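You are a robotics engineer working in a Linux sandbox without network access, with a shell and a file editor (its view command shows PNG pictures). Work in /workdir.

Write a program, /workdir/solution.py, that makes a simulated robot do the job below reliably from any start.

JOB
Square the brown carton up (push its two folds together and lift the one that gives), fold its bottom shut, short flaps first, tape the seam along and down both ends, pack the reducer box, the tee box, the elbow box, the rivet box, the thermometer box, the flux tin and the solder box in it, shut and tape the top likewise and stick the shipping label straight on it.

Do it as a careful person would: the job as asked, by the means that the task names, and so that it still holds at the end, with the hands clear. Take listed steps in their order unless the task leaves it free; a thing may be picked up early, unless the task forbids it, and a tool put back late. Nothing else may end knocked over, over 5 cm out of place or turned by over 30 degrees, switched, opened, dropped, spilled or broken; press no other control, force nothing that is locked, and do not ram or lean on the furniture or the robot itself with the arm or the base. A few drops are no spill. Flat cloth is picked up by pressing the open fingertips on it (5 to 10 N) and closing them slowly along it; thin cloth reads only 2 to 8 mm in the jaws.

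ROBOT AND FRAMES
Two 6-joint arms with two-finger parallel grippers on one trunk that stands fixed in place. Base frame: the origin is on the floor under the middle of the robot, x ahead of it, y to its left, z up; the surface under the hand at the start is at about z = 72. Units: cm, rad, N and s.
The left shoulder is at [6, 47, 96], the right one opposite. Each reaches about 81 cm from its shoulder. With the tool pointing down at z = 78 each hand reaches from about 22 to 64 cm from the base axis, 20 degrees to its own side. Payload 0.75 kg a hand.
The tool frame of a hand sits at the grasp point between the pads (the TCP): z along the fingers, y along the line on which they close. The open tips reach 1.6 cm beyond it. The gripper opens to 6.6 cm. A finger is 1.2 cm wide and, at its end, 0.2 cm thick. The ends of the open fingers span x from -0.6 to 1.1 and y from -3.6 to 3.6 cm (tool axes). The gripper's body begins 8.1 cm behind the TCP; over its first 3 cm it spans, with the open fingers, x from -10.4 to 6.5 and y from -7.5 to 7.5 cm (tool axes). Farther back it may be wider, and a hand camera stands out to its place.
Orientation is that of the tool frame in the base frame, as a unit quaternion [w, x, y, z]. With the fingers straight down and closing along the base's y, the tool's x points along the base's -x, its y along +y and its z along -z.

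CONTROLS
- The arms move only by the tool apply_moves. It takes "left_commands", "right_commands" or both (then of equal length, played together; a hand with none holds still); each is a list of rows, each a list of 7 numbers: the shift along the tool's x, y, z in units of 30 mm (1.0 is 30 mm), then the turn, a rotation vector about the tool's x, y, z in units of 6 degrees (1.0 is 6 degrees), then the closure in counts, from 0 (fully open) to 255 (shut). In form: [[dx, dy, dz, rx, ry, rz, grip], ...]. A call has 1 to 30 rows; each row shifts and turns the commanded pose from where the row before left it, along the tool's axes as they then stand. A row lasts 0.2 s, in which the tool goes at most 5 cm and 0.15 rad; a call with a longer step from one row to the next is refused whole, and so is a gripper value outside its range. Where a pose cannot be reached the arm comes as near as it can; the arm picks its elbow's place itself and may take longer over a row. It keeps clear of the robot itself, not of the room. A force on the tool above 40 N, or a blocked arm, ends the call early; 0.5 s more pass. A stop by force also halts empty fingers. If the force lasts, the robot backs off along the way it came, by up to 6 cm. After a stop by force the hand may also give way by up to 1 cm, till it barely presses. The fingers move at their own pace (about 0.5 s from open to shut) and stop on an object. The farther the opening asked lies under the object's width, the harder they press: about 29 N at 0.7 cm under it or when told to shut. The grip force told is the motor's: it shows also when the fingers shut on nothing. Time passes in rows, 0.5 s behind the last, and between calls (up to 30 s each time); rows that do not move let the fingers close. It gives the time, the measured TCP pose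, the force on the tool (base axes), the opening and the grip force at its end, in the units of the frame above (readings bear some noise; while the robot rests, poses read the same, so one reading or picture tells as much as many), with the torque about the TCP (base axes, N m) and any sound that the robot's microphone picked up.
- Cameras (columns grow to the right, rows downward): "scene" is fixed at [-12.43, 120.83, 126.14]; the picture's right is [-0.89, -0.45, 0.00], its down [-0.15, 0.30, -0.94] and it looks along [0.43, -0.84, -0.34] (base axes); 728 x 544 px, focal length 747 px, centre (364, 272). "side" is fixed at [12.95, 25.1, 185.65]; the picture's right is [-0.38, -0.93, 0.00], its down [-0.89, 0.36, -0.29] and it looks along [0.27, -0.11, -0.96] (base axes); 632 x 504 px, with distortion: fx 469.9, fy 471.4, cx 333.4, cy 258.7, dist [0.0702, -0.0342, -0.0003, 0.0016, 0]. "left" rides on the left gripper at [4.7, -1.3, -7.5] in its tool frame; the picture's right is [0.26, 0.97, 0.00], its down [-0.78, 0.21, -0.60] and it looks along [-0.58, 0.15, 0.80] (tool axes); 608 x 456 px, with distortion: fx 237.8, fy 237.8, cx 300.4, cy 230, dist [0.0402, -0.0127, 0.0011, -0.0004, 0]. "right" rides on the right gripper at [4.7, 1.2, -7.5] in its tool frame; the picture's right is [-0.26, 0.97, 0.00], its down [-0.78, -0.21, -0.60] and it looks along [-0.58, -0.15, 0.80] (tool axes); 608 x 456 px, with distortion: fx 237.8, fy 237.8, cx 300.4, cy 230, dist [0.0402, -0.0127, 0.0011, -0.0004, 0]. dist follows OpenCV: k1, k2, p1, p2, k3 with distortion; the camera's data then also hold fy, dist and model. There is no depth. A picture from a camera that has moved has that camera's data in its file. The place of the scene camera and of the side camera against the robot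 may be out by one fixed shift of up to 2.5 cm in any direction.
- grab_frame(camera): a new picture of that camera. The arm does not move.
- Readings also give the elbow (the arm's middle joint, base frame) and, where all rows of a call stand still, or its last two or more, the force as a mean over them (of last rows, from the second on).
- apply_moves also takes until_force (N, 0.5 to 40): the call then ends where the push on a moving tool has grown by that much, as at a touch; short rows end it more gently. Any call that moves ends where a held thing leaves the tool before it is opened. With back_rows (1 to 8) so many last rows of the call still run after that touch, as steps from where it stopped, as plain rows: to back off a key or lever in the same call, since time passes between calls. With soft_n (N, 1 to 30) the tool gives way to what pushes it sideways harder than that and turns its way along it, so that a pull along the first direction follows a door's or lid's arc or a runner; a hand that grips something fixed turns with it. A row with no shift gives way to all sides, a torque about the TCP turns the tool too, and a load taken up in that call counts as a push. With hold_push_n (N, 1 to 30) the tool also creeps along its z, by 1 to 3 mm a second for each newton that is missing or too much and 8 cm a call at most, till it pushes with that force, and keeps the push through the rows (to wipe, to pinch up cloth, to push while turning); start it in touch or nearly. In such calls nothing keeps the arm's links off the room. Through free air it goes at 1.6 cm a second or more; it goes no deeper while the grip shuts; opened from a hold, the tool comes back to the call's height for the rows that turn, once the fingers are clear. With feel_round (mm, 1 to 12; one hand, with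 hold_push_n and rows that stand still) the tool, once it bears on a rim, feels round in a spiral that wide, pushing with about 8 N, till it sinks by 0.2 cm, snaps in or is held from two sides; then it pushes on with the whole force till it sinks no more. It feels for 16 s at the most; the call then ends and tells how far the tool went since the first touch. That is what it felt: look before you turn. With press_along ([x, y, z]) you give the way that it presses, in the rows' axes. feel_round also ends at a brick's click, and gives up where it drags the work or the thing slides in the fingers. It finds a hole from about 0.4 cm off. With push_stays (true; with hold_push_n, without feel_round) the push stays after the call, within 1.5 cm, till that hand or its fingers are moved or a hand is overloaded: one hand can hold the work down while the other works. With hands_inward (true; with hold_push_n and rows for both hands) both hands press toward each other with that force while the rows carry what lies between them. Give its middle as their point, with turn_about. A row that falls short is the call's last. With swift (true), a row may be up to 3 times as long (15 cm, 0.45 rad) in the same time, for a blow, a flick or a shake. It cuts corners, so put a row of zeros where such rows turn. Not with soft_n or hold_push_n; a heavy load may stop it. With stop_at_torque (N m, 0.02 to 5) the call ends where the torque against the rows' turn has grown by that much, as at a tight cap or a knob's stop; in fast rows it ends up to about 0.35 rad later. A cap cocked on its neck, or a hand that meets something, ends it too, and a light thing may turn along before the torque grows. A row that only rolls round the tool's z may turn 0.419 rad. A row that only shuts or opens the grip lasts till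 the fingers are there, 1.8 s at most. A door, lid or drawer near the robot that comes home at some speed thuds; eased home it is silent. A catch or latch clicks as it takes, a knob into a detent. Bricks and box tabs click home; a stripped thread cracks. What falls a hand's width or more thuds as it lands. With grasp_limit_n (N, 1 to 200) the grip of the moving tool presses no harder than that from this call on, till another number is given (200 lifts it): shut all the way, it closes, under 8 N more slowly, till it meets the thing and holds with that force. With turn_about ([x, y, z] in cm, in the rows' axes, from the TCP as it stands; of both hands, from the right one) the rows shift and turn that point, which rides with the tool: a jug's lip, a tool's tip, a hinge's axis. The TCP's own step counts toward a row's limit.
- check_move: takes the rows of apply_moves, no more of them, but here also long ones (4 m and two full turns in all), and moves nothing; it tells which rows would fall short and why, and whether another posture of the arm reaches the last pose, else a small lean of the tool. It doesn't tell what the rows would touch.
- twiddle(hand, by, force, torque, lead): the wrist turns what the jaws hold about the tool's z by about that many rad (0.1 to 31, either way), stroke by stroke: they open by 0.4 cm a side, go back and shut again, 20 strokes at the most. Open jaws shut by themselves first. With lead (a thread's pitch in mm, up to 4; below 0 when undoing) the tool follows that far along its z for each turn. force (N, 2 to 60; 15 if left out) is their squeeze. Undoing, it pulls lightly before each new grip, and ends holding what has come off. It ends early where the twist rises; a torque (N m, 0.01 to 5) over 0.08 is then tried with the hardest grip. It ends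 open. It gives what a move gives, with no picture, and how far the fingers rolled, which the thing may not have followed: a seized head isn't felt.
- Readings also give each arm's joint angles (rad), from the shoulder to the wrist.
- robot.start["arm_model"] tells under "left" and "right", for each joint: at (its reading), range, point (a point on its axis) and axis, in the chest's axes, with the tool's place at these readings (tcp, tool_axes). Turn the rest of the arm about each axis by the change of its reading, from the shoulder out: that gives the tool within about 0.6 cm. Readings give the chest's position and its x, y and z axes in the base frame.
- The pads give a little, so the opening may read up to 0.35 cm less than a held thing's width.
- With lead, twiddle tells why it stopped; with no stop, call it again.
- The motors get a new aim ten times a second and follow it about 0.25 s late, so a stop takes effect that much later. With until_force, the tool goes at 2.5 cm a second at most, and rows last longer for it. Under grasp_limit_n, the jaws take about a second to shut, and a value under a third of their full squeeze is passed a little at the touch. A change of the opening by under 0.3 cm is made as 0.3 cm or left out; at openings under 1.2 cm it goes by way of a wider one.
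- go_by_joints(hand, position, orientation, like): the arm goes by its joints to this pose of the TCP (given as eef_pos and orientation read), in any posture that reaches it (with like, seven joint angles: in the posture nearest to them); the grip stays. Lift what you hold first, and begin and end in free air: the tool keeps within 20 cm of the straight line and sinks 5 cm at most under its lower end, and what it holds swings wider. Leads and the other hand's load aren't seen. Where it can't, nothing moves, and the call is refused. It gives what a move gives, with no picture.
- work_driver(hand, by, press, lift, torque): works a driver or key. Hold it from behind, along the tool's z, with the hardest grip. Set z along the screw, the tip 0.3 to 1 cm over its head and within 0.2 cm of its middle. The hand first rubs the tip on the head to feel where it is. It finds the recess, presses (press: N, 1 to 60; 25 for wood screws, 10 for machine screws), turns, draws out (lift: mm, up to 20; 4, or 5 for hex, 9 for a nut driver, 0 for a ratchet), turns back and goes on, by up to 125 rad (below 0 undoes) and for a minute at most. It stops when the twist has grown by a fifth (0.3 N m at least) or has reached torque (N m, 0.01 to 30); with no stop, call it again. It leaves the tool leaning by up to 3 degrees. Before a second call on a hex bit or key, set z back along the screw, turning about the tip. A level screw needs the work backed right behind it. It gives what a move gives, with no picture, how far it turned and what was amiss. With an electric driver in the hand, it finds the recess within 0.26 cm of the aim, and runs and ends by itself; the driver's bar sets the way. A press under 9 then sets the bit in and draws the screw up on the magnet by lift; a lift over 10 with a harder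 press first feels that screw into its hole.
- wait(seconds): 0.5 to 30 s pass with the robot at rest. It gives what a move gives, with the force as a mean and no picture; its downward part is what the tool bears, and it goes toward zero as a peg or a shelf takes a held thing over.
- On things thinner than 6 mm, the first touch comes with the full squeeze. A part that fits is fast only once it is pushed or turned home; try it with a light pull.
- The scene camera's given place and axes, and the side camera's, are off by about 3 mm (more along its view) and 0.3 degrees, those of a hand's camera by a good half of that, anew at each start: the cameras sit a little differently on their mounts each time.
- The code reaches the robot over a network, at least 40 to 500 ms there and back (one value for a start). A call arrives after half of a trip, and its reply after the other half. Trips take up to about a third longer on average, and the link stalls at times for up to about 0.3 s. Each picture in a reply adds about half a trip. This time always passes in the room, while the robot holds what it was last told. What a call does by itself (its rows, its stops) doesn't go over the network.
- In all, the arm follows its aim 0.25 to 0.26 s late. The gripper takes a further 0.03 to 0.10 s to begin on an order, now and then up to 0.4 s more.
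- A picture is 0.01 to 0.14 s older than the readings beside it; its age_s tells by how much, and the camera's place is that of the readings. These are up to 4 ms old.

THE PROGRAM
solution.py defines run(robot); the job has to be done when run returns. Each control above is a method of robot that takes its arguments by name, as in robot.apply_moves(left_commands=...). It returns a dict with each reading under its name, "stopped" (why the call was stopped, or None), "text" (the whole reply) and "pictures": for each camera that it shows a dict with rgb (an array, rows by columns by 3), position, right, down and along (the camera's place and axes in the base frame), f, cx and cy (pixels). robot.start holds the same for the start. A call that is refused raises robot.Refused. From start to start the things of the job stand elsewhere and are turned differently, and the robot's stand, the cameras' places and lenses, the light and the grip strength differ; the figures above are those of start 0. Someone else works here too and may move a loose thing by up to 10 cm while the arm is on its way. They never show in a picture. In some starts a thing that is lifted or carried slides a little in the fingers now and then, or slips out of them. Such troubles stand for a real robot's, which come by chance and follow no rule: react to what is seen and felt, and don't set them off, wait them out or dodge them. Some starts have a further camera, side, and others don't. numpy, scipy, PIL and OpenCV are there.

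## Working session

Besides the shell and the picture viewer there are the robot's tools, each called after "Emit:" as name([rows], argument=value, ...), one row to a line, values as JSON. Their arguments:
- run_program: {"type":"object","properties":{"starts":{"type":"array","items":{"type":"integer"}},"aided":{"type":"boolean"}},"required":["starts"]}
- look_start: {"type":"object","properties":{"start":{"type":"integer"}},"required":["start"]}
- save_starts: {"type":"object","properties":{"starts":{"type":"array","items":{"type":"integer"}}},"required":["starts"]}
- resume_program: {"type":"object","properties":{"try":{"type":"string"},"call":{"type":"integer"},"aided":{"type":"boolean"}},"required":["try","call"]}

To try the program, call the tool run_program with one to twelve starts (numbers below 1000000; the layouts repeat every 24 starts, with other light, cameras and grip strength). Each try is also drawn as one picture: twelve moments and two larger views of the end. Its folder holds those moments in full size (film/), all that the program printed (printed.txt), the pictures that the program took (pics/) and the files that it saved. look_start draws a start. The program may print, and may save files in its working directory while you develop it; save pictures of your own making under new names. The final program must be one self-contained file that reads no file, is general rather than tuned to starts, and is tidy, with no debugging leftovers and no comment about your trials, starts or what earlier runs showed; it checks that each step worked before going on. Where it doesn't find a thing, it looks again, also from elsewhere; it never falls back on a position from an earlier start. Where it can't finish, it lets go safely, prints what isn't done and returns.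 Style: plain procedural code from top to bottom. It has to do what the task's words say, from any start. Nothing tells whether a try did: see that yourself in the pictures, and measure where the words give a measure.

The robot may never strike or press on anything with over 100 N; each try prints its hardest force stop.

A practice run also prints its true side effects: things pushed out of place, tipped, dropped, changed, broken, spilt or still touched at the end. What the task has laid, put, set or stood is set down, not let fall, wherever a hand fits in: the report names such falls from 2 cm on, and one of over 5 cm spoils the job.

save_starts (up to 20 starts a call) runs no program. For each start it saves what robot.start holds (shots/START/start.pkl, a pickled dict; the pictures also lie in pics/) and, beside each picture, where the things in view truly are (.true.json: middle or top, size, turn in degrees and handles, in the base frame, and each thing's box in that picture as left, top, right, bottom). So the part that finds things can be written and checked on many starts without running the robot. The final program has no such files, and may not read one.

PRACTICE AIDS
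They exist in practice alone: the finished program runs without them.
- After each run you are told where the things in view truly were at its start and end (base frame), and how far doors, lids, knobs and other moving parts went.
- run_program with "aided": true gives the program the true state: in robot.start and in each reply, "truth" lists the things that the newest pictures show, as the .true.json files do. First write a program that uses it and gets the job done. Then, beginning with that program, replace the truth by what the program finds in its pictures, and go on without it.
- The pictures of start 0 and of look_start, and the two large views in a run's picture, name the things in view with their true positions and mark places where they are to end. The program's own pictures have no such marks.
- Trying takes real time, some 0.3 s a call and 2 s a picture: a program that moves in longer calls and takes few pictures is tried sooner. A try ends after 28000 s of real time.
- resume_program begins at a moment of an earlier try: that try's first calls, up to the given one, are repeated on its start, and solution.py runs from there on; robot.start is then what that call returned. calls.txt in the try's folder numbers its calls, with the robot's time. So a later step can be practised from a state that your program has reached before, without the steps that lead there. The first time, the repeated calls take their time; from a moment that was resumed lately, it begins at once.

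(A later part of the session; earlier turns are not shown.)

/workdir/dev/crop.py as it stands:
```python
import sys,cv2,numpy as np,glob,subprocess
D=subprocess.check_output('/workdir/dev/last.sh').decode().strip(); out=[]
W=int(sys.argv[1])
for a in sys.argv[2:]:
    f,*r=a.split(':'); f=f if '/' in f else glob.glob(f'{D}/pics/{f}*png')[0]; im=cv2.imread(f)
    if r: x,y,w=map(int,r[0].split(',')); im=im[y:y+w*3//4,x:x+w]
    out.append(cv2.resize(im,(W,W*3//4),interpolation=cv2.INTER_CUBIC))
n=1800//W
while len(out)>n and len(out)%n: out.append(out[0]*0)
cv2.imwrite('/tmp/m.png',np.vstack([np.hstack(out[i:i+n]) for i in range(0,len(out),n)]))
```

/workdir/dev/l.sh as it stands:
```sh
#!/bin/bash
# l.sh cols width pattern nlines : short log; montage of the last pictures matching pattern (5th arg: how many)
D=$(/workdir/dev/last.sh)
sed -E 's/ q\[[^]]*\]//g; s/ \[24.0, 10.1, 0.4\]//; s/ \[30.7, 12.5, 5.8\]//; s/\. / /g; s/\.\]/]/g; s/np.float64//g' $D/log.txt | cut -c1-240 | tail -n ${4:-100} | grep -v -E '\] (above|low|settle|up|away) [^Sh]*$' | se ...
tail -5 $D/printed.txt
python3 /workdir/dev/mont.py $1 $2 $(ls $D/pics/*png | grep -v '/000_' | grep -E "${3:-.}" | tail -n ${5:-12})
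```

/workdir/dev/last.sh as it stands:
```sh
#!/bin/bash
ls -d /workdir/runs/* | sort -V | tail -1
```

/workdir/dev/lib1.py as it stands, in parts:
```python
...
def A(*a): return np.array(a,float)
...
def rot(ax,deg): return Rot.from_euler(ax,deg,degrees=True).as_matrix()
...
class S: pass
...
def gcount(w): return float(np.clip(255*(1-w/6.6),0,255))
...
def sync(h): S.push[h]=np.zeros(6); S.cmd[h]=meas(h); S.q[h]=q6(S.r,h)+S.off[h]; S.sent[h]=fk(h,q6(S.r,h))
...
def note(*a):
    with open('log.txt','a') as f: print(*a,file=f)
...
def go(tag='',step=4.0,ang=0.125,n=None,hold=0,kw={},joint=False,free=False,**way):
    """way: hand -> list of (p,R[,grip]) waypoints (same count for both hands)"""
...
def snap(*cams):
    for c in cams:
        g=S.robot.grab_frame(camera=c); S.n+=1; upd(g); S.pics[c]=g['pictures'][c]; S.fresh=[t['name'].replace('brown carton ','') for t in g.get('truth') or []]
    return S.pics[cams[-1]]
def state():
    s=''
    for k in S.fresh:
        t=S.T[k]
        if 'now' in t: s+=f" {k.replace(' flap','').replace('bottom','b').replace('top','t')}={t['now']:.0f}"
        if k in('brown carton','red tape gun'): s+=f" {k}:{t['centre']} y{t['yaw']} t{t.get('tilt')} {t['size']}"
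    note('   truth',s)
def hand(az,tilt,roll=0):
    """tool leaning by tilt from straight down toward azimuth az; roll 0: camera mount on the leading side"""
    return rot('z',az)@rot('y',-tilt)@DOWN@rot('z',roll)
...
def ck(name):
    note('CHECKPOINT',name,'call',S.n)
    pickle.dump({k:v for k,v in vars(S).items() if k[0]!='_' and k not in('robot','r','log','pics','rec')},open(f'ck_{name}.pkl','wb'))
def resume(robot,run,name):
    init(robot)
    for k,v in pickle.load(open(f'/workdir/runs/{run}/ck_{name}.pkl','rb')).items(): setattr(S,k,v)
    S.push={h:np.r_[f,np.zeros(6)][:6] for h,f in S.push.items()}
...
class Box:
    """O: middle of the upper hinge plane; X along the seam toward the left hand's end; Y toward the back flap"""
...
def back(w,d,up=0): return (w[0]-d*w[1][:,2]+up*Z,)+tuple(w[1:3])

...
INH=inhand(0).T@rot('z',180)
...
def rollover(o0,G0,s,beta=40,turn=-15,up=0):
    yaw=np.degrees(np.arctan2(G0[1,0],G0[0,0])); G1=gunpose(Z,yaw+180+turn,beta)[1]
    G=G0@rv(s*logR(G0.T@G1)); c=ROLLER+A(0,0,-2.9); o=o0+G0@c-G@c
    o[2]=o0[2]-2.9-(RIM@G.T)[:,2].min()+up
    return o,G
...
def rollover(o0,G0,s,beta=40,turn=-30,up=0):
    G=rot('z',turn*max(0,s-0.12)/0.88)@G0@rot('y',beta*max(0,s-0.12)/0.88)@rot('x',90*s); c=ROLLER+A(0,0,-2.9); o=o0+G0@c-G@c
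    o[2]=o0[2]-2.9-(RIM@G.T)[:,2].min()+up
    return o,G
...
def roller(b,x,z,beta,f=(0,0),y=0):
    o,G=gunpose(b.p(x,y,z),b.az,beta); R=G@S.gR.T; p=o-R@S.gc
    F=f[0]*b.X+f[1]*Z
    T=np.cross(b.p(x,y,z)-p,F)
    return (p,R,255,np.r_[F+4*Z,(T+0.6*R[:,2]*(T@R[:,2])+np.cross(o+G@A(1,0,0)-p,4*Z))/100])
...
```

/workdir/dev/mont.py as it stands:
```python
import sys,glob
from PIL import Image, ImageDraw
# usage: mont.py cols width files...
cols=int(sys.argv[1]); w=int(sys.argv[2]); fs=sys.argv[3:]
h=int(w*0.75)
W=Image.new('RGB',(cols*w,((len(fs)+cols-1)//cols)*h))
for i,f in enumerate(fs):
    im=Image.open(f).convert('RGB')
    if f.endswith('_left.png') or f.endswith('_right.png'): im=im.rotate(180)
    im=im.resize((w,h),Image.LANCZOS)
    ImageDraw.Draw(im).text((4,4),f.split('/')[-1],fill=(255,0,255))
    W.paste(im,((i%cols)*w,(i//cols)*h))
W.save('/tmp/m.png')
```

View /tmp/m.png

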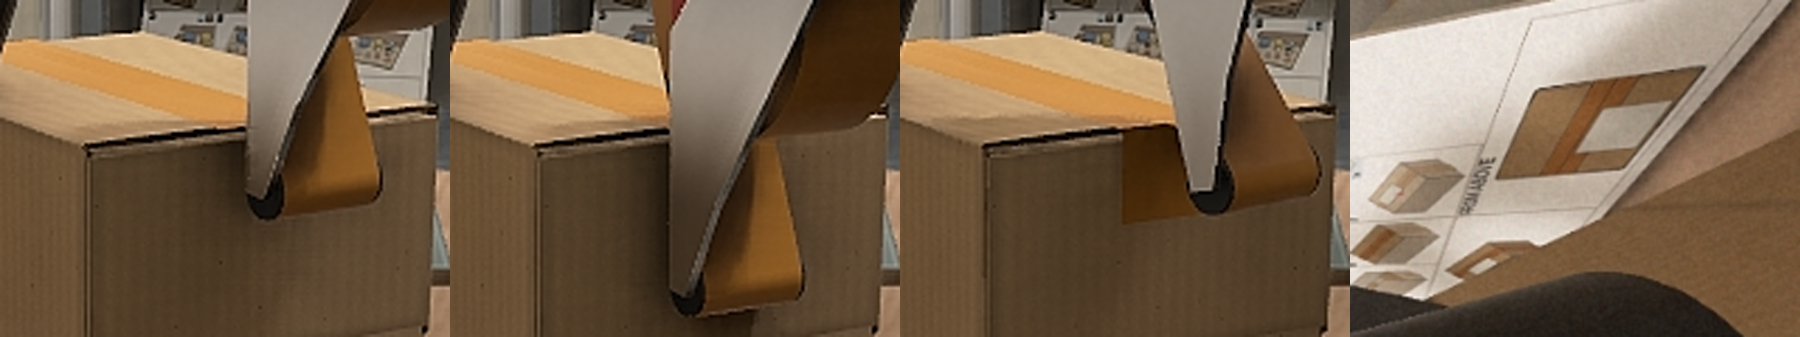

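```bash
cd /workdir
cat > dev/e24.py <<'E'
def run(robot):
    resume(robot,'043_start8','tail'); S.n=206; sync('right'); S.obst.pop('roll',0); S.obst.pop('handle',0)
    b=Box((40.8,2.75,90.65),136)
    for s in(0.25,0.5,1):
        if not go('off',step=1.5,right=roller(b,18-13*s,8,70,y=-12*s)): note(S.r['text']); snap('scene','side'); return
    o0=A(45.3,-35,76.1); G0=rot('z',10)
    def W(s,up=0,f=2.5):
        o,G=rollover(o0,G0,s,up=up); R=G@INH; return (o-R@S.gc,R,255,f*Z)
    go('home',step=3,ang=0.1,right=[roller(b,-15,8,60,y=-12),W(1,12,4),W(0.85,3,4)])
    go('unroll',step=2,ang=0.1,right=[W(s) for s in np.linspace(0.85,0.13,7)]); snap('right'); state()
    go('open',n=2,hold=1,right=W(0.13,f=0)[:2]+(gcount(4.5),)); go('up',right=back(S.cmd['right'],12)); snap('right'); state()
    p,R=S.cmd['left']; go('up',left=(p+8*Z,))
    R=hand(b.az,55)@rot('z',180)
    for R,p in((hand(b.az,30)@rot('z',180),b.p(-20,0,0)),):
        go('look',joint=True,right=(p,R,0)); snap('right','side','scene'); state()
    ck('taped')
E
cat dev/lib1.py dev/e24.py > solution.py; python3 dev/dry.py 043_start8 tail
```

```text
time 20Traceback (most recent call last):
  File "/workdir/dev/dry.py", line 27, in <module>
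    try: G['run'](f)
         ~~~~~~~~^^^
  File "<string>", line 385, in run
  File "<string>", line 130, in go
TypeError: 'NoneType' object is not subscriptable
```

```bash
cd /workdir; sed -i "s/for R,p in((hand(b.az,30)@rot('z',180),b.p(-20,0,0)),)/for R,p in((hand(b.az-35,20),b.p(-22,-7,2)),)/; s/go('look',joint=True,right=(p,R,0))/go('look',joint=plan(right=[(p,R),(p+Z,R)]),right=(p,R,0))/" dev/e24.py; cat dev/lib1.py dev/e24.py > solution.py; python3 dev/dry.py 043_start8 tail
```

```text
HOP right
plan right [(0.57), (0.19)]
CHECKPOINT taped call 221
time 25
```

Emit:
resume_program(try="043_start8", call=206, aided=true)

```text
start 8: the program ran to its end; ended at 366 s after 3 calls; force stops 1, the hardest at 40 N; side effects: order gun is still touched; carton back bottom is still touched; picture: runs/044_start8/film.png
truly, at the start (base frame, cm): brown carton middle [45.4, 2.7, 72.2], turned -90.0 degrees; reducer box middle [32.1, 45.3, 75.2], turned 9.0 degrees; brown carton inside top [41.0, 2.7, 80.8], turned -90.0 degrees; tee box middle [42.4, 46.7, 74.8], turned 4.0 degrees; elbow box middle [33.1, 37.6, 74.6], turned 8.0 degrees; rivet box middle [43.5, 39.0, 74.5], turned 11.0 degrees; thermometer box middle [34.2, 29.9, 74.7], turned 5.0 degrees; flux tin middle [44.5, 31.2, 74.6], turned 7.0 degrees; solder box middle [35.2, 22.1, 75.0], turned 10.0 degrees; shipping label middle [54.9, -49.4, 80.7], turned -80.0 degrees; brown carton front bottom flap middle [36.1, 2.7, 72.2], turned to 0.0 degrees (shut 90.0, open 0.0); brown carton left bottom flap middle [36.4, 6.2, 72.9], turned to 0.0 degrees (shut 90.0, open 0.0); brown carton back bottom flap middle [36.1, -14.3, 73.2], turned to 0.0 degrees (shut 90.0, open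 0.0); brown carton left wall middle [45.4, 6.2, 72.9], turned to 2.0 degrees (shut 90.0, open 0.0); order board middle [38.8, 34.4, 72.6], turned 7.0 degrees; brown carton back wall middle [45.5, -14.3, 73.2], turned to 178.0 degrees (shut 90.0, open 0.0)
truly, at the end (base frame, cm): brown carton middle [34.6, -3.3, 85.6], turned -44.0 degrees; reducer box middle [32.1, 45.3, 75.2], turned 9.0 degrees; brown carton inside top [40.6, 2.9, 90.1], turned -44.0 degrees; tee box middle [42.4, 46.7, 74.8], turned 4.0 degrees; elbow box middle [33.1, 37.6, 74.6], turned 8.0 degrees; rivet box middle [43.5, 39.0, 74.5], turned 11.0 degrees; thermometer box middle [34.2, 29.9, 74.7], turned 5.0 degrees; flux tin middle [44.5, 31.2, 74.6], turned 7.0 degrees; solder box middle [35.1, 22.6, 75.0], turned 16.0 degrees; shipping label middle [54.9, -49.4, 80.7], turned -81.0 degrees; brown carton back bottom flap middle [44.2, 5.5, 90.7], turned to 90.3 degrees (shut 90.0, open 0.0); brown carton back wall middle [47.2, 8.6, 85.6], turned to 92.3 degrees (shut 90.0, open 0.0); red tape gun middle [27.3, 15.0, 107.1], turned -38.0 degrees; brown carton right bottom flap middle [46.6, -2.8, 90.3], turned to 90.0 degrees (shut 90.0, open 0.0); brown carton front bottom flap middle [37.6, -0.3, 90.7], turned to 90.2 degrees (shut 90.0, open 0.0); brown carton left bottom flap middle [35.1, 8.0, 90.3], turned to 90.0 degrees (shut 90.0, open 0.0)
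truly, parts that move: brown carton front bottom flap turns from 90 (shut) to 0 (open) degrees: 0 at the start, 0 to 90.3 on the way, 90.2 at the end; brown carton left bottom flap turns from 90 (shut) to 0 (open) degrees: 0 at the start, 0 to 90 on the way, 90 at the end; brown carton back bottom flap turns from 90 (shut) to 0 (open) degrees: 0 at the start, 0 to 90.3 on the way, 90.3 at the end; brown carton left wall turns from 90 (shut) to 0 (open) degrees: 2 at the start, 2 to 87.8 on the way, 87.7 at the end; brown carton back wall turns from 90 (shut) to 0 (open) degrees: 178 at the start, 92.2 to 178 on the way, 92.3 at the end; brown carton right bottom flap turns from 90 (shut) to 0 (open) degrees: 90 at the start, 90 to 90 on the way, 90 at the end
```

```bash
cd /workdir; dev/l.sh 3 600 'scene|right|side' 100 3
```

```text
[207 364] off r p[25.6 18.2 111.9] d[0 0 0] a0 F[-0 -8 -5] o2.2 STOP row 4 (right hand):  40 N (t
clock: 364.3
left_eef_pos: [47.29, 6.48, 91.93]
left_orientation: [0.147, 0.787, 0.574, -0.171]
left_wrist_force: [-1.2, 0.0, 2.3]
left_wrist_torque: [0.04, -0.02, 0.0]
left_opening: 3.0
left_grasp_force: 0.1
left_joint angles: [0.637, 0.716, 0.0, 1.016, 0.438, 1.25, -1.353]
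left_elbow: [25.5, 32.59, 114.73]
right_eef_pos: [24.14, 19.27, 112.72]
right_orientation: [0.65, -0.443, 0.606, 0.118]
right_wrist_force: [-0.4, -7.8, -5.0]
right_wrist_torque: [0.18, 0.08, 0.13]
right_opening: 2.21
right_grasp_force: 31.4
right_joint angles: [1.484, 0.613, 0.0, 1.019, 1.702, -0.672, -2.086]
right_elbow: [7.91, -25.0, 117.09]
right joints allow a turn about the tool's z of: [5.061, -0.873]
chest position: [0.0, 0.01, 95.99]
chest axes: [[1.0, 0.0, 0.0], [0.0, 1.0, 0.0], [0.0, 0.0, 1.0]]
stops so far: 2, the hardest at 40 N
stopped in row 4 (right hand):  40 N (the readings are from after the stop); the commanded pose is now the measured one
```

```bash
cd /workdir; ls; ls dev; wc -l dev/*.py
```

```text
dev
pics
runs
shots
solution.py
start0
cal0.py
cal1.py
crop.py
dry.py
e1.py
e10.py
e11.py
e12.py
e13.py
e14.py
e15.py
e16.py
e17.py
e18.py
e19.py
e2.py
e20.py
e21.py
e22.py
e23.py
e24.py
e3.py
e4.py
e5.py
e6.py
e7.py
e8.py
e9.py
guns.pkl
l.sh
last.sh
lib0.py
lib1.py
m.sh
mont.py
v.sh
vis0.py
   58 dev/cal0.py
   93 dev/cal1.py
   10 dev/crop.py
   34 dev/dry.py
   40 dev/e1.py
   23 dev/e10.py
   19 dev/e11.py
   28 dev/e12.py
   21 dev/e13.py
   25 dev/e14.py
   53 dev/e15.py
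   56 dev/e16.py
   44 dev/e17.py
   35 dev/e18.py
   26 dev/e19.py
   14 dev/e2.py
   17 dev/e20.py
   16 dev/e21.py
   12 dev/e22.py
   23 dev/e23.py
   16 dev/e24.py
   15 dev/e3.py
   27 dev/e4.py
   32 dev/e5.py
   19 dev/e6.py
   29 dev/e7.py
   18 dev/e8.py
   24 dev/e9.py
   18 dev/lib0.py
  370 dev/lib1.py
   13 dev/mont.py
   34 dev/vis0.py
 1262 total
```

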